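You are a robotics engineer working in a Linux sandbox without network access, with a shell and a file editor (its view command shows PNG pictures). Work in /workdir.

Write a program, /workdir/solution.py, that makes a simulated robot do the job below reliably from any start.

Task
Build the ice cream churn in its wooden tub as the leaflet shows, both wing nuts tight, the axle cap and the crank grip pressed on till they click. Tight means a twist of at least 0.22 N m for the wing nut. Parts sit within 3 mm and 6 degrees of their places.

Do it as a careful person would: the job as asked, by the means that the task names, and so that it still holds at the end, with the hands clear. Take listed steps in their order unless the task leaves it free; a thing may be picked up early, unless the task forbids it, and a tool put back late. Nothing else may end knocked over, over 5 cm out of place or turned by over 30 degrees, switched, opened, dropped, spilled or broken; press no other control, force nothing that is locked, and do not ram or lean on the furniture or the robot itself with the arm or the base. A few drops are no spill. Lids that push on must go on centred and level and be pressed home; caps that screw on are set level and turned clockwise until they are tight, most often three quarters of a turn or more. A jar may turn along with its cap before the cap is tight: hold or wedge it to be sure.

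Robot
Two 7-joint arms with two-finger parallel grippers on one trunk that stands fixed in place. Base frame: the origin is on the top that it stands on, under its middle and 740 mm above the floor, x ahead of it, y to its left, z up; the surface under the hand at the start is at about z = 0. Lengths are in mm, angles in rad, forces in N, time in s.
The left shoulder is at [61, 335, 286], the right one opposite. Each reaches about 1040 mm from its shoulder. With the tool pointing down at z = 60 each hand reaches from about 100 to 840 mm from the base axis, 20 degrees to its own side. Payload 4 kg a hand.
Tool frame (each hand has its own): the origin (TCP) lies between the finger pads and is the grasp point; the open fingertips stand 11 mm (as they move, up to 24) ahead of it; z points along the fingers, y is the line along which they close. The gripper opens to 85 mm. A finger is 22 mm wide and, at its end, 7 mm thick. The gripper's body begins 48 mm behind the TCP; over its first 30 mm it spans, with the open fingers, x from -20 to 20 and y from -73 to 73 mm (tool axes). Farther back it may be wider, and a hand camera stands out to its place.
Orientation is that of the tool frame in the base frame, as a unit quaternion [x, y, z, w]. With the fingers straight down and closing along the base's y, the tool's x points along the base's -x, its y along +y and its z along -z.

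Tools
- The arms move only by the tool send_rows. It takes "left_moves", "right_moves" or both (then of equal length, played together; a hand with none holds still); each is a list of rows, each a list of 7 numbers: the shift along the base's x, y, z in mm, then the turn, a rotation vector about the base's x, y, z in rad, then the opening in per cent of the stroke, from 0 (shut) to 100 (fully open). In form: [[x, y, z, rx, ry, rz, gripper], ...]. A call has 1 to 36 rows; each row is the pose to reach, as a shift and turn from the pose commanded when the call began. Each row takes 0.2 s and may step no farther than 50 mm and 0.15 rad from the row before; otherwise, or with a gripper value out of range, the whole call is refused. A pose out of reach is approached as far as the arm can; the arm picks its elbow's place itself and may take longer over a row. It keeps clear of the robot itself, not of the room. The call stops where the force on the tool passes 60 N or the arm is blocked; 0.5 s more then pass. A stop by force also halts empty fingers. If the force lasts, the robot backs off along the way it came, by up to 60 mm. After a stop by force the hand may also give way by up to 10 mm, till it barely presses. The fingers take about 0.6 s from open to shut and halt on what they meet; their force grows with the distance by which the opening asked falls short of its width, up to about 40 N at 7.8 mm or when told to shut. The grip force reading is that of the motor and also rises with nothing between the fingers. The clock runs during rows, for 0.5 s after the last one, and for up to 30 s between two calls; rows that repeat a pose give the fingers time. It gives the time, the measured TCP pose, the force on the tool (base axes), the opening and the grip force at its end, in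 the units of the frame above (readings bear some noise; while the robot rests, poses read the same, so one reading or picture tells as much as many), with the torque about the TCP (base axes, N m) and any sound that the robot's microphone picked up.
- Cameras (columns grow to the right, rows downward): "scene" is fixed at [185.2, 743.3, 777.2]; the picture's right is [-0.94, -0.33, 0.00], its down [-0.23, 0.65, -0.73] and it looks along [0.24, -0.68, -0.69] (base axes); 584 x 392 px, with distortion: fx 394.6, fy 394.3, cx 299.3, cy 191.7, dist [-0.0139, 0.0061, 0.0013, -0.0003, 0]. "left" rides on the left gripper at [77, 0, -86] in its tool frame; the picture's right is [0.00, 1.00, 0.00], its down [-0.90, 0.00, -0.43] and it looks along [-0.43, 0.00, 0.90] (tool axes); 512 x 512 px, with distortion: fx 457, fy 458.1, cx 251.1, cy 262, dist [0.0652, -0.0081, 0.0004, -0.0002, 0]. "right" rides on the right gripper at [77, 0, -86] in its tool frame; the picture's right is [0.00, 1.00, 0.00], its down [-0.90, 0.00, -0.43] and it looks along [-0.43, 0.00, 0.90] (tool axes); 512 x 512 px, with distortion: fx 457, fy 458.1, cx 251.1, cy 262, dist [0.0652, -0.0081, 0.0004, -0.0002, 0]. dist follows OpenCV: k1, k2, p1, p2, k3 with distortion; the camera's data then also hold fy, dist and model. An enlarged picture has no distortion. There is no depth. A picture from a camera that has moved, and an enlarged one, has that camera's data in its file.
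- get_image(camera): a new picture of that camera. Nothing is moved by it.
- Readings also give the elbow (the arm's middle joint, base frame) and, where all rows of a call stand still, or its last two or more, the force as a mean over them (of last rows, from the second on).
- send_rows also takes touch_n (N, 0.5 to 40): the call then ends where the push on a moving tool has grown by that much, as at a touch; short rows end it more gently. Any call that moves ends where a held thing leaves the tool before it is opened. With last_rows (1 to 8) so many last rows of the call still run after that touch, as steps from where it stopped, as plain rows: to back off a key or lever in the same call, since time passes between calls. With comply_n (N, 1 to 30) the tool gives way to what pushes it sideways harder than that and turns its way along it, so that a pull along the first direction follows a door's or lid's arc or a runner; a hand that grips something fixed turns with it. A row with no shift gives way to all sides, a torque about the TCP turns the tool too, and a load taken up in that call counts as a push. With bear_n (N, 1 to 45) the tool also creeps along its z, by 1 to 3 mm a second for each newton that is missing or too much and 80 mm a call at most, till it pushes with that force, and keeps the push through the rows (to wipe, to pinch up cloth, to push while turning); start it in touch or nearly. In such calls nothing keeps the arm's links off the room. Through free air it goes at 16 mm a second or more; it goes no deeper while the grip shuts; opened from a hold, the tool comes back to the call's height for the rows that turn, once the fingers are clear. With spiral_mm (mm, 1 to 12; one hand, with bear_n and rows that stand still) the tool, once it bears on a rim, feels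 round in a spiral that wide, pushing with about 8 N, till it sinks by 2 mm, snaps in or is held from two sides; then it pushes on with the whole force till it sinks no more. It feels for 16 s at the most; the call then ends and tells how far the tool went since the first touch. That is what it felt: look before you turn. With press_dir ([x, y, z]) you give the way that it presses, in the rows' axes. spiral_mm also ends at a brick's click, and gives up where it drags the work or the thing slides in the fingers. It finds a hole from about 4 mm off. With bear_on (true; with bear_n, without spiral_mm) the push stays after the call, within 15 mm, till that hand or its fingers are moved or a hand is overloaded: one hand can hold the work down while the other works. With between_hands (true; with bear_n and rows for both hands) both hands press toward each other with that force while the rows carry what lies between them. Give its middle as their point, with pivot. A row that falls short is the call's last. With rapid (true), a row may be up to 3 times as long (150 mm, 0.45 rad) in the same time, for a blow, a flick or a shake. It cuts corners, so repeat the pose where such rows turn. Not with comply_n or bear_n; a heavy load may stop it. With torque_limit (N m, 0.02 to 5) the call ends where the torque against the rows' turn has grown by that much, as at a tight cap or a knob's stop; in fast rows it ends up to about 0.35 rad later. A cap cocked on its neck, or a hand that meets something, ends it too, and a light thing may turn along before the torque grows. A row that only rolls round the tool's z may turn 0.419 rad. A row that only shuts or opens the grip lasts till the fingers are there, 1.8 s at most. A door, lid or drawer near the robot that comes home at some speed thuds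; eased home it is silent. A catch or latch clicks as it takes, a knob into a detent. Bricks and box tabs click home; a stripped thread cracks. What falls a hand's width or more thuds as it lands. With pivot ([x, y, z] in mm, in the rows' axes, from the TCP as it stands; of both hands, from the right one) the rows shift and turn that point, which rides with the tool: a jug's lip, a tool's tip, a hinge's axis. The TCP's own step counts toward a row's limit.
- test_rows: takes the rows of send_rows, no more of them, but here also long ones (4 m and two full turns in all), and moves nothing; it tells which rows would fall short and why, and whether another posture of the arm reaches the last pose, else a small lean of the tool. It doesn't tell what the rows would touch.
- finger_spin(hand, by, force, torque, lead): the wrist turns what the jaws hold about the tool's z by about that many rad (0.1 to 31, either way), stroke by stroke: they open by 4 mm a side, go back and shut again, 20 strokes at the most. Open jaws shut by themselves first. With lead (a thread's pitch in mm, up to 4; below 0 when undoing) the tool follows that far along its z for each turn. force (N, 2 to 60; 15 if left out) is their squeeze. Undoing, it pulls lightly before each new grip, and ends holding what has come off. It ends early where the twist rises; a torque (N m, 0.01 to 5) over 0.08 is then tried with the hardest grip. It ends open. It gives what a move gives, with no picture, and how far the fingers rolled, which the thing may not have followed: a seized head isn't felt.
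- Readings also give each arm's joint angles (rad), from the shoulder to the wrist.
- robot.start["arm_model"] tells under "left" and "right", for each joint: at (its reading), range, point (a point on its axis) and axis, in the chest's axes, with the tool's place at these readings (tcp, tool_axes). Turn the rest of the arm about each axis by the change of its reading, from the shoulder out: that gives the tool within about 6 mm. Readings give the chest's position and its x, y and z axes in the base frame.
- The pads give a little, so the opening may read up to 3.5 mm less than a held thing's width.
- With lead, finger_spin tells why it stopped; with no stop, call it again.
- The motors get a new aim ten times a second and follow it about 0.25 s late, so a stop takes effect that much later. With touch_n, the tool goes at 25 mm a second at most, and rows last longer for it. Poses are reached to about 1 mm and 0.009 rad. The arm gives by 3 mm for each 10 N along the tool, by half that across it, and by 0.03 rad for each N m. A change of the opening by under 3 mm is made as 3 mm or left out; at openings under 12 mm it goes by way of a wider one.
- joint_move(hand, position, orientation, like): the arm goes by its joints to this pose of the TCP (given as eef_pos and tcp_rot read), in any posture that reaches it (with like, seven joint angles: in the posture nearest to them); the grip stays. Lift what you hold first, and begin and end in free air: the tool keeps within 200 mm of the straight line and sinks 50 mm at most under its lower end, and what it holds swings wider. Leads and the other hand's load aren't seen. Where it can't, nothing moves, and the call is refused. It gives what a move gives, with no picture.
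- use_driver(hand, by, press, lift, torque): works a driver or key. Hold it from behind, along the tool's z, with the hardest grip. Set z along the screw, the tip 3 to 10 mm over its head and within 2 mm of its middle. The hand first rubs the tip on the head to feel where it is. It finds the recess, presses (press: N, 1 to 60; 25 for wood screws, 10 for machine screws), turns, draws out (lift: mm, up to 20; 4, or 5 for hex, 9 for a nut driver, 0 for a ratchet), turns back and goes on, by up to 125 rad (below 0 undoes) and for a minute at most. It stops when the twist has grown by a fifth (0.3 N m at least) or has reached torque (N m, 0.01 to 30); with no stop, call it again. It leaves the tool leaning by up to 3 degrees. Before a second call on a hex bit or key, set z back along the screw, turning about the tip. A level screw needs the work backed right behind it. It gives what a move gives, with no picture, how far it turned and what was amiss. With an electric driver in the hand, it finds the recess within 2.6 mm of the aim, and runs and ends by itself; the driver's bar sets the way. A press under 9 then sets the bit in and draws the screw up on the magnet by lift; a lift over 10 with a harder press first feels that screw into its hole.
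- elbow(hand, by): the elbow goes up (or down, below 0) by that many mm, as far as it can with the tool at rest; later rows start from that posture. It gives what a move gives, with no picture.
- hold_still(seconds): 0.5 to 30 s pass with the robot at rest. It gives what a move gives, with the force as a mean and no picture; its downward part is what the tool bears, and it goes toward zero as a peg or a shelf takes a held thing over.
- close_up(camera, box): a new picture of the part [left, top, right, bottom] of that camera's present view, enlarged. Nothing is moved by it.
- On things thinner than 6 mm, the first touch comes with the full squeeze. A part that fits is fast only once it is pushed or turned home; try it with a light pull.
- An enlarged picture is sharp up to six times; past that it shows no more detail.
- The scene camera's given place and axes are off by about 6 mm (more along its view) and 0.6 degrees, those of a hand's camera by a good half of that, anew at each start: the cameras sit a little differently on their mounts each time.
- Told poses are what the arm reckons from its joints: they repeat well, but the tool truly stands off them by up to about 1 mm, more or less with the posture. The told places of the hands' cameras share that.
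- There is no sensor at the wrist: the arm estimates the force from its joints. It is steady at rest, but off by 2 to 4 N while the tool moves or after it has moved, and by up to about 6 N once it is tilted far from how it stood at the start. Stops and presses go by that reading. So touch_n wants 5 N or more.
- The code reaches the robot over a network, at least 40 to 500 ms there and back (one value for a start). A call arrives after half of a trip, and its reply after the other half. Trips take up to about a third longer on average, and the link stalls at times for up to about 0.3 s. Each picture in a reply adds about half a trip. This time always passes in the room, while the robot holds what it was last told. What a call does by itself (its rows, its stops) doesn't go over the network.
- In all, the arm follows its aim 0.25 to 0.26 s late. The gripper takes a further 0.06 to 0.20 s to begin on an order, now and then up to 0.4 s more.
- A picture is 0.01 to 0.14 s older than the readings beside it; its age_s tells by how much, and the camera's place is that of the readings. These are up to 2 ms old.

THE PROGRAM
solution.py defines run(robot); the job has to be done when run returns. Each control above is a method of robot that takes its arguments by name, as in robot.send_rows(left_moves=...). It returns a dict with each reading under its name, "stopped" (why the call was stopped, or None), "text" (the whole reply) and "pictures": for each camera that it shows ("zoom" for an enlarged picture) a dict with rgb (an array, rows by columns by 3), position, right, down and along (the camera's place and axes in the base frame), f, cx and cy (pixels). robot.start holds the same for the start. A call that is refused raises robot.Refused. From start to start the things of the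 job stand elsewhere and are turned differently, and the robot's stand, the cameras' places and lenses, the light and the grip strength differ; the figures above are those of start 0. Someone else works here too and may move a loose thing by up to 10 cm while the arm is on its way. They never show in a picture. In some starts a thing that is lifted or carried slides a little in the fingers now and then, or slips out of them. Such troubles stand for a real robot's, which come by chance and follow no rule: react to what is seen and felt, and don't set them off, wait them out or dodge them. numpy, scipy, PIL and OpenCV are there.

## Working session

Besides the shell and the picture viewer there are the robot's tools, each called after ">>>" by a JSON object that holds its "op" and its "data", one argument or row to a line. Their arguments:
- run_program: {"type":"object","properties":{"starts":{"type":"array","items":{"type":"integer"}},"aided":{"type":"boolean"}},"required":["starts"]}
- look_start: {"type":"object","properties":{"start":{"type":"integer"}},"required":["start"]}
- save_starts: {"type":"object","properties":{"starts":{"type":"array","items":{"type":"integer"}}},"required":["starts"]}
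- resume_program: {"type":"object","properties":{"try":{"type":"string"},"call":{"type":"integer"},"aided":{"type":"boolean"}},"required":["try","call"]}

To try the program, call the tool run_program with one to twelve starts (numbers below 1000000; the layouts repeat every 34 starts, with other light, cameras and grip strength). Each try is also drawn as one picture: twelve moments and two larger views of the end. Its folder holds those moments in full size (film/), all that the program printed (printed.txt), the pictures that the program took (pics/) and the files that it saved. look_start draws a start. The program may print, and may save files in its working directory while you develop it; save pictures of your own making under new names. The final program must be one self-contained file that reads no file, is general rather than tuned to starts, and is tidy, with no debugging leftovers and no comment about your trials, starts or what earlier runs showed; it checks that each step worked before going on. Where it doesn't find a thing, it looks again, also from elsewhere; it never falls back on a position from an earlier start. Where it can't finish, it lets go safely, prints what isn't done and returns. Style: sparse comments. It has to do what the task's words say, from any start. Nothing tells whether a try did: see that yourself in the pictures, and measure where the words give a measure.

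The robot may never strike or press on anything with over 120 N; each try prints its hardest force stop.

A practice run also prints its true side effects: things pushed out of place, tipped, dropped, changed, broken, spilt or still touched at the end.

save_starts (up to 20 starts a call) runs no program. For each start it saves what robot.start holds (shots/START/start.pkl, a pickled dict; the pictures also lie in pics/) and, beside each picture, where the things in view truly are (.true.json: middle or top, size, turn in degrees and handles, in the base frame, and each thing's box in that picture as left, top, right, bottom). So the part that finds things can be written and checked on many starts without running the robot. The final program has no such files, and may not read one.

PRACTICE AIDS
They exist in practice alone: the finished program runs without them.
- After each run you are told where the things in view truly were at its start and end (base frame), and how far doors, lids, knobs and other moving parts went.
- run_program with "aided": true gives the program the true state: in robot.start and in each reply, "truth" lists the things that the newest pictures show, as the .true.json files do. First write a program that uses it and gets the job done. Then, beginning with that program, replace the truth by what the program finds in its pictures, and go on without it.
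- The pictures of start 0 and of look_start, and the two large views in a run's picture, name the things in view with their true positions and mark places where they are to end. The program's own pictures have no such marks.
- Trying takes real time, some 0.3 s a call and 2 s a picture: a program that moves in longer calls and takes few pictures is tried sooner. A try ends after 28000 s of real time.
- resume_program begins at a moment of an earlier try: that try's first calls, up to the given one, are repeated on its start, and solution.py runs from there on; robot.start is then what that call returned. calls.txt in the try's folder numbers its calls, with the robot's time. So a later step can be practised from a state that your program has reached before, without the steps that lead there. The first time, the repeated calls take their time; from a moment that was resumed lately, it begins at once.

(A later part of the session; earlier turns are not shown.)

```bash
cd /workdir; wc -l dev/p[0-9]*.py; cat dev/build.sh; ls runs | tail -5; cat dev/p1_base.py dev/p2_shape.py
```

```text
   150 dev/p1_base.py
   167 dev/p2_shape.py
   212 dev/p3_parts.py
   304 dev/p4_view.py
    55 dev/p5_arm.py
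   299 dev/p6_rig.py
   200 dev/p7_plan.py
   150 dev/p8_scout.py
   548 dev/p9_job.py
  2085 total
#!/bin/bash
# usage: dev/build.sh [extra files appended]
cd /workdir; cat dev/p[0-9]*.py "$@" > solution.py; python3 -m py_compile solution.py && wc -l solution.py
030_start2
030_start3
030_start4
030_start7
030_start9
"""Builds the ice cream churn in its tub, in the order of the leaflet.

Lengths are in mm and angles in rad; poses are 4 x 4 matrices.
"""
import collections
import contextlib
import copy
import functools
import itertools

import cv2
import numpy as np
from numpy.linalg import inv
from scipy.ndimage import median_filter
from scipy.spatial import ConvexHull, Delaunay, cKDTree
from scipy.spatial.distance import cdist
from scipy.spatial.transform import Rotation

PI = np.pi
X, Y, Z = np.eye(3)
HANDS = ("left", "right")


class Trouble(Exception):
    """A step did not work out."""


class Refused(Trouble):
    """The robot would not make a move."""


class Unclear(Trouble):
    """A picture does not show how a part sits in the fingers."""


class Lost(Trouble):
    """A part has to be found again."""


class NotFound(Trouble):
    """A part shows nowhere."""


class Missed(Lost):
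    """A part is not where it seemed to be."""


# ---------------------------------------------------------------- geometry

def unit(v):
    v = np.asarray(v, float)
    return v / np.maximum(np.linalg.norm(v, axis=-1, keepdims=True), 1e-12)


def norm(v):
    return float(np.linalg.norm(v))


def wrap(angle, period=2 * PI):
    return (angle + period / 2) % period - period / 2


def pose(at=(0, 0, 0), rot=None):
    T = np.eye(4)
    T[:3, 3] = at
    if rot is not None:
        T[:3, :3] = rot
    return T


def shift(x=0.0, y=0.0, z=0.0):
    return pose((x, y, z))


def turn(vector):
    return pose(rot=cv2.Rodrigues(np.asarray(vector, float))[0])


def flat(x, y, yaw, z=0.0):
    return shift(x, y, z) @ turn(Z * yaw)


def about(point, vector):
    return pose(point) @ turn(vector) @ pose(-np.asarray(point))


def nudge(step):
    return pose(step[:3]) @ turn(step[3:])


def apply(T, points):
    return np.asarray(points, float) @ T[:3, :3].T + T[:3, 3]


def rotvec(T):
    return Rotation.from_matrix(T[:3, :3]).as_rotvec()


def heading(v):
    return float(np.arctan2(v[1], v[0]))


def yaw_of(T):
    return heading(T[:3, 0])


def lean_of(T):
    return angle_between(T[:3, 2], Z)


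def way(angle):
    return np.array([np.cos(angle), np.sin(angle), 0.0])


def angle_between(a, b):
    return float(np.arctan2(norm(np.cross(a, b)), np.dot(a, b)))


def swing(a, b):
    """The shortest turn that takes direction a to b, as a rotation vector."""
    return unit(np.cross(a, b)) * angle_between(a, b)


def directions(count):
    """Unit vectors that are spread evenly over all ways."""
    z = np.linspace(-1, 1, 2 * count + 1)[1::2]
    return np.array([np.sqrt(1 - h * h) * way(2.4 * k) + h * Z for k, h in enumerate(z)])


def circle(r, at=(0, 0), first=0.0, last=2 * PI):
    a = np.linspace(first, last, 49)
    return np.c_[at[0] + r * np.cos(a), at[1] + r * np.sin(a)]


def rectangle(width, depth, at=(0, 0)):
    return np.array([[1, -1], [1, 1], [-1, 1], [-1, -1]]) * (width / 2, depth / 2) + at


def spaced(path, step):
    """Evenly spaced points along a polyline, and its direction at each."""
    legs = np.diff(path, axis=0)
    ends = np.cumsum(np.linalg.norm(legs, axis=1))
    count = max(16, int(ends[-1] / step / 4) * 4)
    along = (np.arange(count) + 0.5) * ends[-1] / count
    k = np.searchsorted(ends, along)
    return path[k + 1] - unit(legs[k]) * (ends[k] - along)[:, None], unit(legs[k])


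def raised(points, z):
    return np.c_[points, np.full(len(points), z)]

# ---------------------------------------------------------------- shapes

class Raster:
    """A plane figure, slightly shrunk, for quick inside tests."""

    def __init__(self, outline, holes=(), cell=0.25):
        self.low, self.cell = outline.min(0) - 1.0, cell
        size = ((outline.max(0) + 1.0 - self.low) / cell).astype(int) + 1
        mask = np.zeros(size[::-1], np.uint8)
        for ring, value in [(outline, 1)] + [(h, 0) for h in holes]:
            cv2.fillPoly(mask, [np.round((ring - self.low) / cell).astype(np.int32)], value)
        self.mask = cv2.erode(mask, np.ones((3, 3), np.uint8)) > 0

    def holds(self, u, v):
        i = np.clip((u - self.low[0]) / self.cell + 0.5, 0, self.mask.shape[1] - 1).astype(int)
        j = np.clip((v - self.low[1]) / self.cell + 0.5, 0, self.mask.shape[0] - 1).astype(int)
        return self.mask[j, i]


class Shape:
    """The solids of a part and the edges that a camera can see of it.

    An edge sample is a row: a point, the tangent there, and for a rounded edge the normals
    of its two faces, as such an edge shows only where just one of them is turned to the eye.
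    """

    def __init__(self, step):
        self.step = step
        self.edges = np.zeros((0, 12))
        self.walls = np.zeros((0, 6))
        self.solids = []
        self.skin = np.zeros((0, 3))

    def outline(self, ring, z, frame=np.eye(4), between=np.zeros((2, 2))):
        """Adds an anticlockwise outline at height z; a rounded one lies between two (outward, upward) slopes."""
        p, t = spaced(np.r_[ring, ring[:1]], self.step)
        t = raised(t, 0) @ frame[:3, :3].T
        normals = [up * np.cross(t, frame[:3, 2]) - out * frame[:3, 2] for out, up in between]
        self.edges = np.r_[self.edges, np.hstack([apply(frame, raised(p, z)), t, *normals])]
        return self

    def line(self, a, b):
        a, b = np.array(a, float), np.array(b, float)
        count = max(2, int(norm(b - a) / self.step))
        p = a + np.outer((np.arange(count) + 0.5) / count, b - a)
        self.edges = np.r_[self.edges, np.c_[p, np.tile(unit(b - a), (count, 1)), 0 * p, 0 * p]]
        return self

    def prism(self, ring, z0, z1, holes=(), faces="tb", frame=np.eye(4)):
        """Adds an upright prism, with the edges of its top, bottom or vertical corners."""
        raster, back = Raster(ring, holes), inv(frame)

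        def solid(p):
            q = apply(back, p)
            return raster.holds(q[..., 0], q[..., 1]) & (q[..., 2] > z0 + 0.3) & (q[..., 2] < z1 - 0.3)

        self.solids.append(solid)
        rim = np.r_[ring, spaced(np.r_[ring, ring[:1]], 1.5 * self.step)[0]]
        skin = [raised(rim, z) for z in np.linspace(z0, z1, int((z1 - z0) / self.step / 1.5) + 2)]
        grid = np.mgrid[tuple(map(slice, ring.min(0), ring.max(0), [2 * self.step] * 2))].reshape(2, -1).T
        skin.append(raised(grid[raster.holds(*grid.T)], z1))
        self.skin = np.r_[self.skin, apply(frame, np.concatenate(skin))]
        for face, z in (("b", z0), ("t", z1)):
            if face in faces:
                for edge in (ring, *holes):
                    self.outline(edge, z, frame)
        if "v" in faces:
            for p in ring:
                self.line(apply(frame, [*p, z0]), apply(frame, [*p, z1]))
        return self

    def lathe(self, profile, rings=(), at=(0, 0), walls=None, soft=()):
        """Adds a turned solid; its (r, z) profile runs up the outside and down the inside."""
        profile = np.array(profile, float)
        raster = Raster(np.where(profile * (1, 0) + (0, 1) > 0, profile, -1.0))
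        self.solids.append(lambda p: raster.holds(np.hypot(p[..., 0] - at[0], p[..., 1] - at[1]), p[..., 2]))
        for r, z in np.r_[profile, spaced(profile, 1.5 * self.step)[0]]:
            self.skin = np.r_[self.skin, raised(spaced(circle(r + 0.01, at), 1.5 * self.step)[0], z)]
        for r, z in profile[list(rings)]:
            self.outline(circle(r, at), z)
        for k in soft:
            self.outline(circle(profile[k, 0], at), profile[k, 1], between=np.diff(profile[k - 1:k + 2], axis=0))
        for k, (a, b) in enumerate(zip(profile, profile[1:])):
            if b[1] - a[1] > 1.5 and a[0] > 0 and (walls is None or k in walls):
                count = max(1, round(norm(b - a) / self.step))
                for s in (np.arange(count) + 0.5) / count:
                    self.walls = np.r_[self.walls, [[*at, *(a + s * (b - a)), *unit(b - a)]]]
        return self

    def box(self):
        return np.array([self.skin.min(0), self.skin.max(0)])

    def tree(self):
        return cKDTree(self.skin)

    def sparse(self):
        """A few points that are spread over the whole surface."""
        picked, apart = [], np.full(len(self.skin), np.inf)
        while apart.max() > 5 and len(picked) < 150:
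            picked.append(self.skin[apart.argmax()])
            apart = np.minimum(apart, np.linalg.norm(self.skin - picked[-1], axis=1))
        return np.array(picked)

    def middle(self):
        return self.sparse.mean(0)

    def hull(self):
        return ConvexHull(self.skin - self.middle).equations

    def bottom(self, T):
        return (self.skin @ T[2, :3]).min() + T[2, 3]

    def grounded(self, T):
        """The same pose, raised or lowered till the shape touches the table."""
        return shift(z=-self.bottom(T)) @ T

    def settled(self, T):
        """The pose in which the shape comes to rest on the table when it is let go at T."""
        down = -T[2, :3]
        for _ in range(12):
            down = self.hull[np.argmin(self.hull[:, :3] @ down / self.hull[:, 3]), :3]
        return self.grounded(about(apply(T, self.middle), swing(T[:3, :3] @ down, -Z)) @ T)

    def near(self, point, radius):
        """The same solids, with only the edges round a point."""
        piece = copy.copy(self)
        piece.edges = self.edges[np.linalg.norm(self.edges[:, :3] - point, axis=1) < radius]
        x, y, r, z = self.walls.T[:4]
        piece.walls = self.walls[np.hypot(np.hypot(x - point[0], y - point[1]) + r, z - point[2]) < radius]
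        return piece

    def samples(self, eye):
        """All edge samples, with the contours of turned solids as seen from the eye."""
        x, y, r, z, dr, dz = self.walls.T
        dx, dy = eye[0] - x, eye[1] - y
        cos = (r + dr / dz * (eye[2] - z)) / np.maximum(np.hypot(dx, dy), 1e-6)
        facing = ((eye - self.edges[:, None, :3]) * self.edges[:, 6:].reshape(-1, 2, 3)).sum(2)
        rows = [self.edges[facing.prod(1) <= 0, :6]]
        for side in (1, -1):
            a = np.arctan2(dy, dx) + side * np.arccos(np.clip(cos, -1, 1))
            c, s = np.cos(a), np.sin(a)
            contour = np.c_[x + r * c, y + r * s, z, dr * c, dr * s, dz]
            rows.append(contour[abs(cos) < 0.9])
        return np.concatenate(rows)

    def hides(self, points, eye):
        """Which points have this shape between them and the eye."""
        low, high = self.box
        ray = unit(eye - points) + 1e-9
        a, b = (low - points) / ray, (high - points) / ray
        near, far = np.maximum(np.minimum(a, b).max(1), 0.8), np.maximum(a, b).min(1)
        hit = np.flatnonzero(near < far)
        hidden = np.zeros(len(points), bool)
        if len(hit):
            count = int(np.clip((far - near)[hit].max() / 0.8, 2, 120))
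            s = near[hit, None] + (far - near)[hit, None] * np.linspace(0, 1, count) ** 1.5
            p = points[hit, None] + ray[hit, None] * s[..., None]
            for solid in self.solids:
                hidden[hit] |= solid(p).any(1)
        return hidden
```

```bash
cd /workdir; cat dev/p3_parts.py dev/p4_view.py
```

```text
def cogs(teeth, root, tip, phase=0.0):
    tooth = np.array([(root, -2.0), (tip - 2.7, -2.0), (tip, -0.8), (tip, 0.8), (tip - 2.7, 2.0), (root, 2.0)])
    return np.concatenate([tooth @ turn(Z * 2 * PI * (k + phase) / teeth)[:2, :2].T for k in range(teeth)])


def rounded(width, depth, r):
    middles = rectangle(width - 2 * r, depth - 2 * r)
    return np.concatenate([circle(r, m, (k - 1) * PI / 2, k * PI / 2)[::12] for k, m in enumerate(middles)])


def make_block():
    s = Shape(2.5).prism(rounded(48, 22, 2.5), 0, 124, faces="b")
    s.outline(rounded(47.4, 21.4, 2.5), 123.3, between=[(0, 1), (-1, 0)])
    for p in rectangle(46.8, 20.8):
        s.line((*p, 3), (*p, 122))
    return s.lathe([(0, 125), (7, 125), (7, 130.3), (6.3, 131), (0, 131)], rings=(2,))


def make_can():
    return Shape(3.0).lathe([(0, 0), (46, 0), (46, 128), (44.6, 128), (44.6, 2), (0, 2)], rings=(1, 2, 3))


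def make_paddle():
    s = Shape(2.0).prism(rectangle(7, 7), 161, 171, faces="tv")
    s.lathe([(0, 10), (5, 10), (5, 161), (0, 161)], rings=(2,))
    s.prism(rectangle(80, 6), 0, 7).prism(rectangle(5, 80), 0, 6)
    for side in (turn(Z * 0), turn(Z * PI)):
        s.prism(rectangle(5, 5, (37.5, 0)), 7, 104, faces="tv", frame=side)
        for z in (30, 62, 94):
            s.prism(rectangle(14.5, 2.2), 5, 35, faces="v", frame=side @ shift(z=z) @ turn(X * 0.62) @ turn(Y * PI / 2))
    return s


def make_cover():
    profile = [(41, 0), (44, 0), (44, 6), (49, 6), (49, 9), (14, 9), (14, 21), (6.1, 21), (6.1, 6), (41, 6)]
    return Shape(2.0).lathe(profile, rings=(3, 4, 5, 6, 7), walls=(5,))


def make_bridge():
    half = np.r_[circle(20, (48, 0), 0.927, PI - 0.927)[::8], circle(22, (0, 0), 0.814, PI - 0.814)[::6]]
    back = (half * (1, -1))[::-1]
    ring = np.r_[circle(16, (112, 0), -PI / 2, PI / 2)[::2], half, circle(16, (-112, 0), PI / 2, 1.5 * PI)[::2], back]
    s = Shape(2.5).prism(ring, 0, 10, [circle(4.6, (112, 0)), circle(4.6, (-112, 0)), circle(8.3)])
    s.lathe([(0, 10), (11, 10), (11, 18), (0, 18)], rings=(2,), at=(48, 0))
    return s.lathe([(0, 18), (5, 18), (5, 50), (4, 51), (0, 51)], rings=(2, 3), at=(48, 0))


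def make_nut():
    s = Shape(1.0).lathe([(4.2, 0), (8, 0), (8, 10.8), (4.2, 10.8)], rings=(0, 1, 2, 3))
    wing = np.array([(7, 2), (17, 8), (19, 18), (13, 18), (7, 10)], float)
    for side in (0, PI):
        s.prism(wing, -2, 2, faces="tbv", frame=turn(Z * side) @ turn(X * PI / 2))
    return s


def make_bush():
    return Shape(1.0).lathe([(5.4, 0), (7.8, 0), (7.8, 10), (12.5, 10), (12.5, 18), (5.4, 18)], rings=(0, 1, 3, 4, 5))


def make_small_gear():
    return Shape(1.2).prism(cogs(12, 14.2, 20.5), 0, 10, [rectangle(7.8, 7.8)])


def make_large_gear():
    s = Shape(1.5).prism(cogs(20, 26.2, 32.5, 0.5), 0, 10, [circle(5.6)])
    s.lathe([(5.6, 10), (15, 10), (15, 14), (5.6, 14)], rings=(2,))
    return s.prism(rectangle(18, 18), 14, 22, [circle(5.6)], "tv")


def make_crank():
    ring = np.r_[circle(10, (62, 0), -1.44, 1.44)[::2], circle(18, (0, 0), 1.44, 2 * PI - 1.44)[::2]]
    s = Shape(1.5).prism(ring, 0, 8, [rectangle(19.1, 19.1)])
    return s.lathe([(0, 8), (4, 8), (4, 29), (3, 30), (0, 30)], rings=(3,), at=(62, 0))


def make_cap():
    profile = [(5, 0), (11, 0), (11, 12.5), (9, 15), (3, 16), (0, 16), (0, 12), (5, 12)]
    return Shape(1.0).lathe(profile, rings=(1,), soft=(2, 3))


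def make_grip():
    profile = [(4.3, 0), (10.5, 0), (9.5, 10), (13.5, 29), (13.2, 32), (9, 39), (0, 40), (0, 22), (4.3, 22)]
    return Shape(1.2).lathe(profile, rings=(0, 1), soft=(3, 4, 5))


def make_tub():
    s = Shape(2.5)
    s.lathe([(0, 0), (90, 0), (94, 114), (84.2, 114), (82, 12), (0, 12)], rings=(2, 3), walls=())
    s.lathe([(51.3, 12), (51.3, 22.9), (48, 22.9), (47, 20.7), (47, 12)], rings=(1, 3), walls=())
    for side in (1, -1):
        at = (0, 65.8 * side)
        s.prism(rectangle(56.7, 29.3, at), 12, 75.2, [rectangle(50.2, 23.9, at)], "t")
        at = (112 * side, 0)
        s.prism(rectangle(32, 26, (108 * side, 0)), 108, 120, faces="")
        s.lathe([(0, 120), (9, 120), (9, 159.2), (8, 160), (0, 160)], rings=(2,), at=at)
        s.lathe([(0, 160), (4, 160), (4, 178.5), (3, 180.2), (0, 180.2)], rings=(3,), at=at, walls=(1,))
    return s


def make_leaflet():
    board = shift(0, -97, 11) @ turn(X * PI / 3)
    s = Shape(8.0).prism(rectangle(420, 297, (0, 148.5)), -6, 0, faces="t", frame=board)
    return s.prism(rectangle(420, 193), 0, 4, faces="")


def make_finger():
    profile = np.array([(0, 0), (0, -70), (28, -70), (26, -45), (12, -20), (8, 0)], float)
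    return Shape(4.0).prism(profile, -12, 12, faces="", frame=pose(rot=np.c_[Y, Z, X]))


def make_pads():
    """The edges of the wide open finger pads, in the tool's frame."""
    s = Shape(1.5)
    for side in (1, -1):
        s.line((-11.5, 43.15 * side, -25.5), (-11.5, 43.15 * side, 6.5)).line((-8, 42.35 * side, 9.85), (8, 42.35 * side, 9.85))
        s.line((11, 44.35 * side, -25.5), (11, 44.35 * side, 6.5)).line((11.6, 44.6 * side, -26.95), (11.6, 49.6 * side, -26.95))
    return s


class Kind:
    """A sort of part.

    period: the turn that maps it onto itself, 0 if it is round; guise: a turn that nearly does.
    clarity: how well its edges show in a close picture.
    blob: the width and the height of its patch in a picture from above.
    tones: its colour against the table, each with how far it may stray.
    holds: pinches that can build it in; spare: pinches that can only move it about.
    """

    def __init__(self, name, shape, period, clarity, blob, tones, holds=(), spare=(), guise=None):
        self.name, self.shape, self.period, self.clarity, self.blob = name, shape, period, clarity, blob
        self.tones = {"red": (0.01, 0.06), "blue": (-0.02, 0.07), **tones}
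        self.holds, self.spare = list(holds), list(spare)
        self.turns = [turn(Z * a) for a in np.arange(0, 6.28, period or PI / 12)]
        self.guises = [turn(Z * a) for a in np.arange(guise, period - 0.01, guise)] if guise else []

    def rests(self):
        """The ways in which the part can lie on the table, upright first."""
        rests = [np.eye(4)]
        for down in [Z, *directions(200)]:
            T = self.shape.settled(turn(swing(down + 1e-6 * X, -Z)))
            if all(angle_between(T[2, :3], (known @ S)[2, :3]) > 0.2 for known in rests for S in self.turns):
                rests.append(T)
        return rests


# The middle of a pinch, the heading of its closing line, the width there, how far the fingertips go past it,
# and the slope of the closing line.
Pinch = collections.namedtuple("Pinch", "middle heading width depth slope", defaults=[0.0])


def all_round(middle, width, depth, count=8):
    return [Pinch(middle, k * PI / count, width, depth) for k in range(count)]


def across_block(z):
    return [Pinch((0, 0, z), PI / 2, 22, 9), Pinch((0, 0, z), 0, 48, 9)]


RED = dict(red=(0.85, 0.25), blue=(-0.05, 0.15))
STEEL = dict(busy=(1, 0.4))
TUB = Kind("tub", make_tub(), PI, 0.75, (170, 70), dict(bright=(-0.6, 0.5), red=(0.19, 0.08), blue=(-0.23, 0.1)))
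LEAFLET = Kind("leaflet", make_leaflet(), 2 * PI, 0.85, (300, 130), {})
BLOCK = Kind("freezer block", make_block(), PI, 0.75, (45, 85), dict(red=(-0.5, 0.2), blue=(0.3, 0.13)),
             holds=across_block(116), spare=across_block(85) + across_block(25))
CAN = Kind("cream can", make_can(), 0, 0.58, (90, 110), dict(bright=(-0.8, 0.45)),
           holds=[Pinch((44.6, 0, 116), 0, 4, 12)], spare=[Pinch((44.6, 0, 122), 0, 4, 4)])
PADDLE = Kind("paddle", make_paddle(), PI, 0.55, (70, 60), STEEL, holds=all_round((0, 0, 148), 10, 13, 4),
              spare=all_round((0, 0, 125), 10, 9), guise=PI / 2)
COVER = Kind("cover", make_cover(), 0, 0.52, (95, 9), dict(bright=(0.03, 0.25), red=(-0.1, 0.04), blue=(0.03, 0.04)),
             holds=[Pinch((0, 0, 16), 0, 28, 5.2)], spare=[Pinch((0, 0, 24), 0, 28, 8.5), Pinch((42.5, 0, -4), 0, 3, 5)])
BRIDGE = Kind("bridge", make_bridge(), 2 * PI, 0.82, (130, 10), RED, holds=[Pinch((0, 0, 5), PI / 2, 34, 3.0)],
              spare=all_round((48, 0, 38), 10, 12) + [Pinch((x, 0, 5), PI / 2, 34, 6) for x in (-85, 85)]
              + [Pinch((-24, 0, 5), PI / 2, 10, 6, PI / 2)], guise=PI)
NUT = Kind("wing nut", make_nut(), PI, 0.5, (22, 9), STEEL, holds=[Pinch((0, 0, 6), PI / 2 - 0.3, 16, 3.5)],
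           spare=[Pinch((0, 0, 6), PI / 2 + k * 0.3, 16, 3.5) for k in (1, 0)]
           + [Pinch((0, 0, 15), k * 0.3, 38 - abs(k), 9) for k in (0, 1, -1)])
BUSH = Kind("bush", make_bush(), 0, 0.75, (25, 15), dict(red=(0.22, 0.12), blue=(-0.7, 0.3)),
            holds=[Pinch((0, 0, 14), 0, 25, 2.5)])
SMALL_GEAR = Kind("small gear", make_small_gear(), PI / 2, 0.55, (38, 9), dict(red=(0.21, 0.1), blue=(-0.9, 0.3)),
                  holds=[Pinch((0, 0, 5), k * PI / 12, 40, 3.3) for k in (1, 3, 5)], guise=PI / 6)
LARGE_GEAR = Kind("large gear", make_large_gear(), PI / 2, 0.55, (60, 11),
                  dict(bright=(0.35, 0.4), blue=(-0.08, 0.12), busy=(1, 0.5)), holds=[Pinch((0, 0, 18), 0, 18, 2.8)],
                  spare=all_round((0, 0, 5), 64, 3.3, 10)[:5], guise=PI / 10)
CRANK = Kind("crank", make_crank(), 2 * PI, 0.82, (55, 8), RED, holds=[Pinch((0, 0, 4), PI / 2, 36, 2.4)],
             spare=all_round((62, 0, 21), 8, 9) + [Pinch((28, 0, 4), PI / 2, 8, 5, PI / 2)])
CAP = Kind("axle cap", make_cap(), 0, 0.7, (22, 12), dict(bright=(-0.95, 0.3)), holds=[Pinch((0, 0, 9), 0, 22, 5)])
GRIP = Kind("crank grip", make_grip(), 0, 0.78, (30, 14), dict(red=(0.19, 0.07), blue=(-0.33, 0.09)),
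            holds=[Pinch((0, 0, 29), 0, 27, 9)])
FINGER, PADS = make_finger(), make_pads()


class Thing:
    """One part: its pose where that is known, its seat in the tub once it is built in, and where it was seen in error."""

    def __init__(self, kind):
        self.kind, self.shape, self.name = kind, kind.shape, kind.name
        self.T = self.seat = self.last_seen = None
        self.mirages = []

    @property
    def middle(self):
        return apply(self.T, self.shape.middle)

    def forget(self):
        self.last_seen, self.T = self.middle, None

    def surroundings(self, margin):
        points = apply(self.T, self.shape.sparse)
        return np.concatenate([points + margin * way(a) for a in np.arange(4) * PI / 2])

# ---------------------------------------------------------------- pictures

class Camera:
    """What a pinhole camera at pose T can see past the things that block it."""

    def __init__(self, T, f, centre, size, blockers):
        self.T, self.f, self.centre, self.size, self.blockers = T, f, np.array(centre), np.array(size), blockers

    @property
    def eye(self):
        return self.T[:3, 3]

    def depth(self, points):
        return (points - self.eye) @ self.T[:3, 2]

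    def project(self, points):
        q = (points - self.eye) @ self.T[:3, :3]
        return self.centre + self.f * q[..., :2] / np.maximum(q[..., 2:], 1.0)

    def inside(self, uv, margin=6):
        return ((uv > margin) & (uv < self.size - 1 - margin)).all(-1)

    def on_plane(self, uv, z):
        uv = np.asarray(uv, float)
        ray = np.concatenate([(uv - self.centre) / self.f, np.ones_like(uv[..., :1])], -1) @ self.T[:3, :3].T
        return self.eye + ray * ((z - self.eye[2]) / np.minimum(ray[..., 2:], -0.02))

    def scale(self, point):
        """Pixels per mm at a point."""
        return self.f / max(self.depth(point), 1.0)

    def sees(self, points, others=()):
        seen = self.inside(self.project(points))
        for shape, T in [*self.blockers, *others]:
            back = inv(T)
            seen[seen] = ~shape.hides(apply(back, points[seen]), apply(back, self.eye))
        return seen

    def edges_of(self, shape, T, others=(), most=1000):
        """The edge samples of a shape at pose T that should be in sight."""
        rows = shape.samples(apply(inv(T), self.eye))
        rows = rows[::len(rows) // most + 1]
        p = apply(T, rows[:, :3])
        across = np.linalg.norm(np.cross(rows[:, 3:6] @ T[:3, :3].T, unit(p - self.eye)), axis=1)
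        return rows[self.sees(p, [(shape, T), *others]) & (across > 0.3)]

    def trace(self, rows, T):
        """Pixels of edge samples, and the normals of the edges there."""
        p = apply(T, rows[:, :3])
        uv = self.project(p)
        t = unit(self.project(p + 0.1 * rows[:, 3:6] @ T[:3, :3].T) - uv)
        return uv, np.c_[t[:, 1], -t[:, 0]]


class View(Camera):
    """A picture without distortion, and the camera that took it."""

    def __init__(self, picture, T, blockers):
        self.rgb = picture["rgb"]
        super().__init__(T, picture["f"], (picture["cx"], picture["cy"]), self.rgb.shape[1::-1], blockers)
        if "dist" in picture:
            lens, plain = (np.array([[self.f, 0, self.centre[0]], [0, fy, self.centre[1]], [0, 0, 1]])
                           for fy in (picture["fy"], self.f))
            dist = np.array(picture["dist"], float)
            maps = cv2.initUndistortRectifyMap(lens, dist, None, plain, self.rgb.shape[1::-1], cv2.CV_32FC1)
            self.rgb = cv2.remap(self.rgb, *maps, cv2.INTER_CUBIC, borderMode=cv2.BORDER_REPLICATE)
        self.log = cv2.GaussianBlur(np.log(self.rgb.astype(np.float32) + 20), (0, 0), 0.8)
        gx, gy = (cv2.Sobel(self.log, cv2.CV_32F, *d, scale=1 / 8) for d in ((1, 0), (0, 1)))
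        a, b, c = (gx * gx).sum(2), (gy * gy).sum(2), (gx * gy).sum(2)
        self.energy = a + b
        self.faint = float(np.clip(3 * np.sqrt(np.percentile(self.energy, 35)), 0.012, 0.04))
        self.fields = {0: np.dstack([a - b, 2 * c]) / (self.energy + self.faint ** 2)[..., None]}

    def tones(self):
        """How much brighter, redder, bluer and busier than the bare table each pixel is."""
        r, g, b = self.log.transpose(2, 0, 1)
        tones = np.dstack([(r + g + b) / 3, r - g, b - g])
        small = cv2.resize(tones, (48, 48), interpolation=cv2.INTER_AREA)
        usual = np.median(small[:36].reshape(-1, 3), 0)
        table = np.clip(median_filter(small, (17, 17, 1)), usual - (0.35, 0.06, 0.06), usual + (0.35, 0.06, 0.06))
        bright, red, blue = np.float32(tones - cv2.resize(cv2.blur(table, (5, 5)), r.shape[::-1])).transpose(2, 0, 1)
        busy = cv2.GaussianBlur(self.energy / (self.energy + 0.04 ** 2), (0, 0), 1.5)
        return dict(bright=np.clip(bright, -0.95, 0.35), red=red, blue=blue, busy=busy)

    def pick(self, image, uv):
        uv = uv.astype(np.float32)
        return cv2.remap(image, uv[..., 0], uv[..., 1], cv2.INTER_LINEAR, borderMode=cv2.BORDER_REPLICATE)

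    def find_edges(self, uv, normal, reach):
        """Offset to the clearest edge near each pixel along its normal, and that edge's strength."""
        s = np.arange(-np.ceil(reach) - 2, np.ceil(reach) + 2.1, 0.5)
        line = uv[:, None] + normal[:, None] * s[:, None]
        side = np.c_[-normal[:, 1], normal[:, 0]][:, None]
        colour = sum(self.pick(self.log, line + k * side) for k in (-1.5, 0, 1.5)) / 3
        slope = np.linalg.norm(colour[:, 4:] - colour[:, :-4], axis=2) / 2
        s = s[3:-3]
        before, here, after = slope[:, :-2], slope[:, 1:-1], slope[:, 2:]
        merit = np.sqrt(here) * np.exp(-0.5 * (s / (0.7 * reach)) ** 2) * ((here >= before) & (here > after))
        k = merit.argmax(1)
        i = np.arange(len(k))
        bend = np.minimum(before[i, k] - 2 * here[i, k] + after[i, k], -1e-9)
        offset = s[k] + np.clip(0.25 * (before[i, k] - after[i, k]) / bend, -0.5, 0.5)
        return offset, here[i, k] * (merit[i, k] > 0)

    def measure(self, rows, T, reach):
        """For each edge sample: its place, the shift that moves it across its edge, its miss and its weight."""
        p = apply(T, rows[:, :3])
        uv, normal = self.trace(rows, T)
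        scale = self.scale(p.mean(0))
        offset, strength = self.find_edges(uv, normal, max(reach * scale, 1.5))
        slope = np.stack([((self.project(p + 0.01 * e) - uv) * normal).sum(1) / 0.01 for e in np.eye(3)], 1)
        weight = strength ** 2 / (strength ** 2 + self.faint ** 2) * self.inside(uv)
        return p, slope / scale, offset / scale, weight

    def field(self, blur):
        """Edge direction at each pixel (as the doubled angle), faint edges counting less."""
        blur = max(0.5, round(2 * blur) / 2)
        if blur not in self.fields:
            self.fields[blur] = cv2.GaussianBlur(self.fields[0], (0, 0), blur)
        return self.fields[blur]

    def agreement(self, uv, normal, blur):
        """How well the picture has an edge at each of these pixels with these normals, from -1 to 1."""
        return (self.pick(self.field(blur), uv) * doubled(normal)).sum(2)

    def score(self, shape, T, others=(), slack=0.15, strict=False):
        """How well a shape's edges show; if strict, its worst side or direction counts for half."""
        rows = self.edges_of(shape, T, others)
        if len(rows) < 12:
            return 0.0
        uv, normal = self.trace(rows, T)
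        agrees = self.agreement(uv[None], normal, slack * self.scale(T[:3, 3]))[0]
        if not strict:
            return float(agrees.mean())
        ways, slant = circle(1)[:48:6].T, doubled(normal)
        rarity = 1 / ((np.maximum(slant @ slant.T, 0) ** 2).mean(1) + 0.05)
        groups = np.c_[((uv - uv.mean(0)) @ ways > 0) * rarity[:, None], np.maximum(slant @ ways, 0) + 0.02]
        return float(agrees.mean() + (agrees @ groups / (groups.sum(0) + 1e-9)).min()) / 2


def doubled(normal):
    return np.c_[normal[:, 0] ** 2 - normal[:, 1] ** 2, 2 * normal[:, 0] * normal[:, 1]]


def twist_columns(frame, points, slope):
    """How the misses change with a small shift and turn in the given frame."""
    local = slope @ frame[:3, :3]
    return np.c_[local, np.cross(apply(inv(frame), points), local)]


def robust_step(A, miss, weight, sigma, state, reach):
    """A least-squares step that ignores outliers and is drawn toward a zero state."""
    step, prior = np.zeros(len(sigma)), 1 / np.maximum(sigma, 1e-7) ** 2
    for width in (2, 1, 0.5, 0.35):
        w = weight / (1 + ((miss - A @ step) / (width * reach)) ** 2) ** 2
        step = np.linalg.solve(A.T @ (A * w[:, None]) + np.diag(prior), A.T @ (w * miss) - prior * state)
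    return step


def refine(views, shape, T, sigma, reach=3.0, others=(), frame=None):
    """Fits a pose to the edges in some pictures; sigma tells how free it is in the frame's six ways."""
    frame = pose(T[:3, 3]) if frame is None else frame
    state, fitted, edges = np.zeros(6), T, None
    for k, span in enumerate(np.geomspace(reach, max(0.6, 1.2 / views[0].scale(T[:3, 3])), 6)):
        edges = edges if k % 3 else [view.edges_of(shape, fitted, others) for view in views]
        found = [view.measure(rows, fitted, span) for view, rows in zip(views, edges) if len(rows) >= 12]
        if not found:
            return T
        p, slope, miss, weight = map(np.concatenate, zip(*found))
        weight *= EDGE_TRUST * len(found) / len(p)
        state += robust_step(twist_columns(frame, p, slope), miss, weight, np.array(sigma, float), state, span)
        fitted = frame @ nudge(state) @ inv(frame) @ T
    return fitted


def fit_hold(view, shape, T, frame):
    """The score and pose of a held part, which may have slid or swung about the line of the pinch in this frame."""
    def merit(fitted):
        change = inv(T) @ fitted
        doubt = 0.008 * norm(apply(change, shape.middle) - shape.middle) + 0.4 * norm(rotvec(change))
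        return view.score(shape, fitted, strict=True) - min(doubt, 0.09) + 0.02 * (fitted is kept)

    slips = itertools.product((0, -4, 4), range(0, 25, 4), (0, -0.12, 0.12, -0.25, 0.25, -0.45, 0.45, -0.7, 0.7))
    poses = [frame @ nudge((x, 0, z, 0, tilt, 0)) @ inv(frame) @ T for x, z, tilt in slips]
    poses.sort(key=lambda P: -view.score(shape, P, slack=1.2, strict=True))
    kept = refine([view], shape, T, IN_HAND, 2.5, frame=frame)
    best = max([kept] + [refine([view], shape, P, 3 * IN_HAND, 3.0, frame=frame) for P in [T, *poses[:5]]], key=merit)
    return view.score(shape, best), best


def pad_offset(views, tools):
    """Roughly how far a camera sits from its told place, going by the open fingers in its pictures."""
    offsets, scores = np.mgrid[-11:12, -11:12, -15:16:3].reshape(3, -1).T, 0
    for view, tool in zip(views, tools):
        uv = view.project(apply(tool, PADS.edges[:, :3]) - (offsets @ view.T[:3, :3].T)[:, None])
        scores += view.agreement(uv, view.trace(PADS.edges, tool)[1], 2.0).mean(1)
    return offsets[scores.argmax()]


def calibrate(views, tools, T, others):
    """The error of a camera's mount, and the tub's pose, from several pictures of the tub and the open fingers."""
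    count, told, frame = len(views), [view.T for view in views], pose(T[:3, 3])
    sigma = np.r_[ON_TABLE, [5] * 3, [0.007] * 3, [0.1] * 3 * count]
    state = np.r_[np.zeros(6), pad_offset(views, tools), np.zeros(3 + 3 * count)]
    views[1].T = told[1] @ nudge(state[6:12])
    T = search(views[1], TUB.shape, turn(Z * (yaw_of(T) - 0.1)), 0.2, T[:3, 3], 18, others)[1]
    for span in (9, 7, 5, 4, 3, 2, 1.5, 1, 0.8, 0.8):
        tub, blocks = frame @ nudge(state[:6]) @ inv(frame) @ T, []
        for k, (view, tool) in enumerate(zip(views, tools)):
            view.T = pose(state[12:].reshape(-1, 3)[k]) @ told[k] @ nudge(state[6:12])
            for rows, at, afar in ((view.edges_of(TUB.shape, tub, others), tub, 1), (PADS.edges, tool, 0)):
                p, slope, miss, weight = view.measure(rows, at, span if afar else min(span / 2, 1.2))
                jitter = np.kron(np.eye(count)[k], -slope)
                columns = np.c_[afar * twist_columns(frame, p, slope), -twist_columns(view.T, p, slope), afar * jitter]
                blocks.append((columns, miss, weight * 10 * EDGE_TRUST / len(p)))
        state += robust_step(*map(np.concatenate, zip(*blocks)), sigma, state, span)
    return nudge(state[6:12]), frame @ nudge(state[:6]) @ inv(frame) @ T


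def best_shift(view, shape, T, radius, step, others=()):
    """Slides a pose over the table to where the picture's edges agree best with it."""
    rows = view.edges_of(shape, T, others, most=170)
    if len(rows) < 15:
        return -1.0, T
    span = np.arange(-radius, radius + step / 2, step)
    shifts = raised([p for p in itertools.product(span, span) if norm(p) < radius + step / 2], 0)
    uv = view.project(apply(T, rows[:, :3]) + shifts[:, None])
    scores = view.agreement(uv, view.trace(rows, T)[1], 0.5 * step * view.scale(T[:3, 3])).mean(1)
    return scores.max() * len(rows) / (len(rows) + 10), pose(shifts[scores.argmax()]) @ T


def search(view, shape, rest, period, centre, radius, others=()):
    """The best fit of a shape that rests near a point, turned any way about the upright."""
    middle = apply(rest, shape.middle) * (1, 1, 0)
    extent = np.linalg.norm((apply(rest, shape.sparse) - middle)[:, :2], axis=1).max()
    finest = max(0.8, 1.3 / view.scale(centre))
    step = max(radius / 5, finest)
    yaws = np.linspace(0, period, int(period * extent / step / 2) + 1, endpoint=False)
    poses = [flat(*centre[:2], yaw) @ pose(-middle) @ rest for yaw in yaws]
    found = [best_shift(view, shape, T, radius, step) for T in poses]
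    while step > 1.5 * finest:
        radius, step = step, max(step / 2.5, finest)
        yaws = np.array([0, -2, 2][:3 if period else 1]) * step / extent
        poses = [T for _, T in sorted(found, key=lambda f: -f[0])[:4]]
        poses = [about(apply(T, shape.middle), Z * yaw) @ T for T in poses for yaw in yaws]
        found = [best_shift(view, shape, T, radius, step) for T in poses]
    poses = [T for _, T in sorted(found, key=lambda f: -f[0])[:2]]
    poses = [refine([view], shape, T, (20, 20, 0, 0, 0, bool(period)), 2 * step, others) for T in poses]
    return max(((view.score(shape, T, others), T) for T in poses), key=lambda f: f[0])


def pinpoint(view, shape, T, point, yaws, others):
    """The score and pose of a small feature that lies within a few mm of where it is expected."""
    poses = [about(point, Z * yaw) @ T for yaw in yaws]
    T = max((best_shift(view, shape, T, 4.0, 0.3, others) for T in poses), key=lambda found: found[0])[1]
    T = refine([view], shape, T, (1, 1, 0, 0, 0, 0.05 * (len(yaws) > 1)), 0.6, others, pose(point))
    return view.score(shape, T, others), T


def patches(view, kind, free, most):
    """The pixels where the picture has a patch of this kind's colour and size."""
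    like = np.exp(-0.5 * sum(((view.tones[name] - tone) / spread) ** 2 for name, (tone, spread) in kind.tones.items())) * free
    width, height = kind.blob
    sigma = 0.3 * width * view.scale(view.on_plane(np.array(like.shape) / 2, height))
    shrink = max(1, int(sigma / 2.5))
    like = cv2.resize(like, None, fx=1 / shrink, fy=1 / shrink, interpolation=cv2.INTER_AREA)
    inner, outer = (cv2.GaussianBlur(like, (0, 0), k * sigma / shrink) for k in (1, 2.2))
    if width < 35:
        r = int(3 * sigma / shrink) + 1
        outer = (outer + cv2.dilate(inner, cv2.circle(np.zeros((2 * r + 1,) * 2, np.uint8), (r, r), r, 1))) / 2
    response = inner - outer
    j, i = np.nonzero((response == cv2.dilate(response, np.ones((7, 7)))) & (response > 0.03))
    order = np.argsort(-response[j, i])[:most]
    return (np.c_[i, j][order] + 0.5) * shrink - 0.5


def uncovered(view, scenery, balls):
    """The pixels that show neither the fingers nor any of these things and balls."""
    free = np.ones(view.rgb.shape[:2], np.uint8)
    for ball in balls[view.depth(balls[:, :3]) > 2 * balls[:, 3]]:
        u, v = view.project(ball[:3])
        cv2.circle(free, (int(u), int(v)), int(0.85 * ball[3] * view.scale(ball[:3])), 0, -1)
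    for shape, T in [*view.blockers, *scenery]:
        points = apply(T, shape.sparse)
        if view.depth(points).min() > 5:
            hull = cv2.convexHull(np.clip(view.project(points), -5000, 5000).astype(np.int32))
            cv2.fillConvexPoly(free, hull, 0)
    return cv2.erode(free, np.ones((5, 5), np.uint8))


def locate(view, kind, rest, centre, radius, others=(), strict=False):
    """The score and pose of a part that rests near a point."""
    upright = abs(rest[2, 2]) > 0.99
    T = search(view, kind.shape, rest, kind.period if upright else 2 * PI, centre, radius, others)[1]
    guises = [refine([view], kind.shape, T @ guise, ON_TABLE, 2.0, others) for guise in kind.guises if upright]
    score, T = max(((view.score(kind.shape, T, others, strict=strict), T) for T in [T, *guises]), key=lambda f: f[0])
    return score * min(1.0, 1.25 * view.sees(apply(T, kind.shape.sparse), others).mean()), T


EDGE_TRUST = 300.0
ON_TABLE = (20, 20, 0, 0, 0, 1)
IN_HAND = np.array([0.3, 0.3, 1.0, 0.01, 0.02, 0.03])
```

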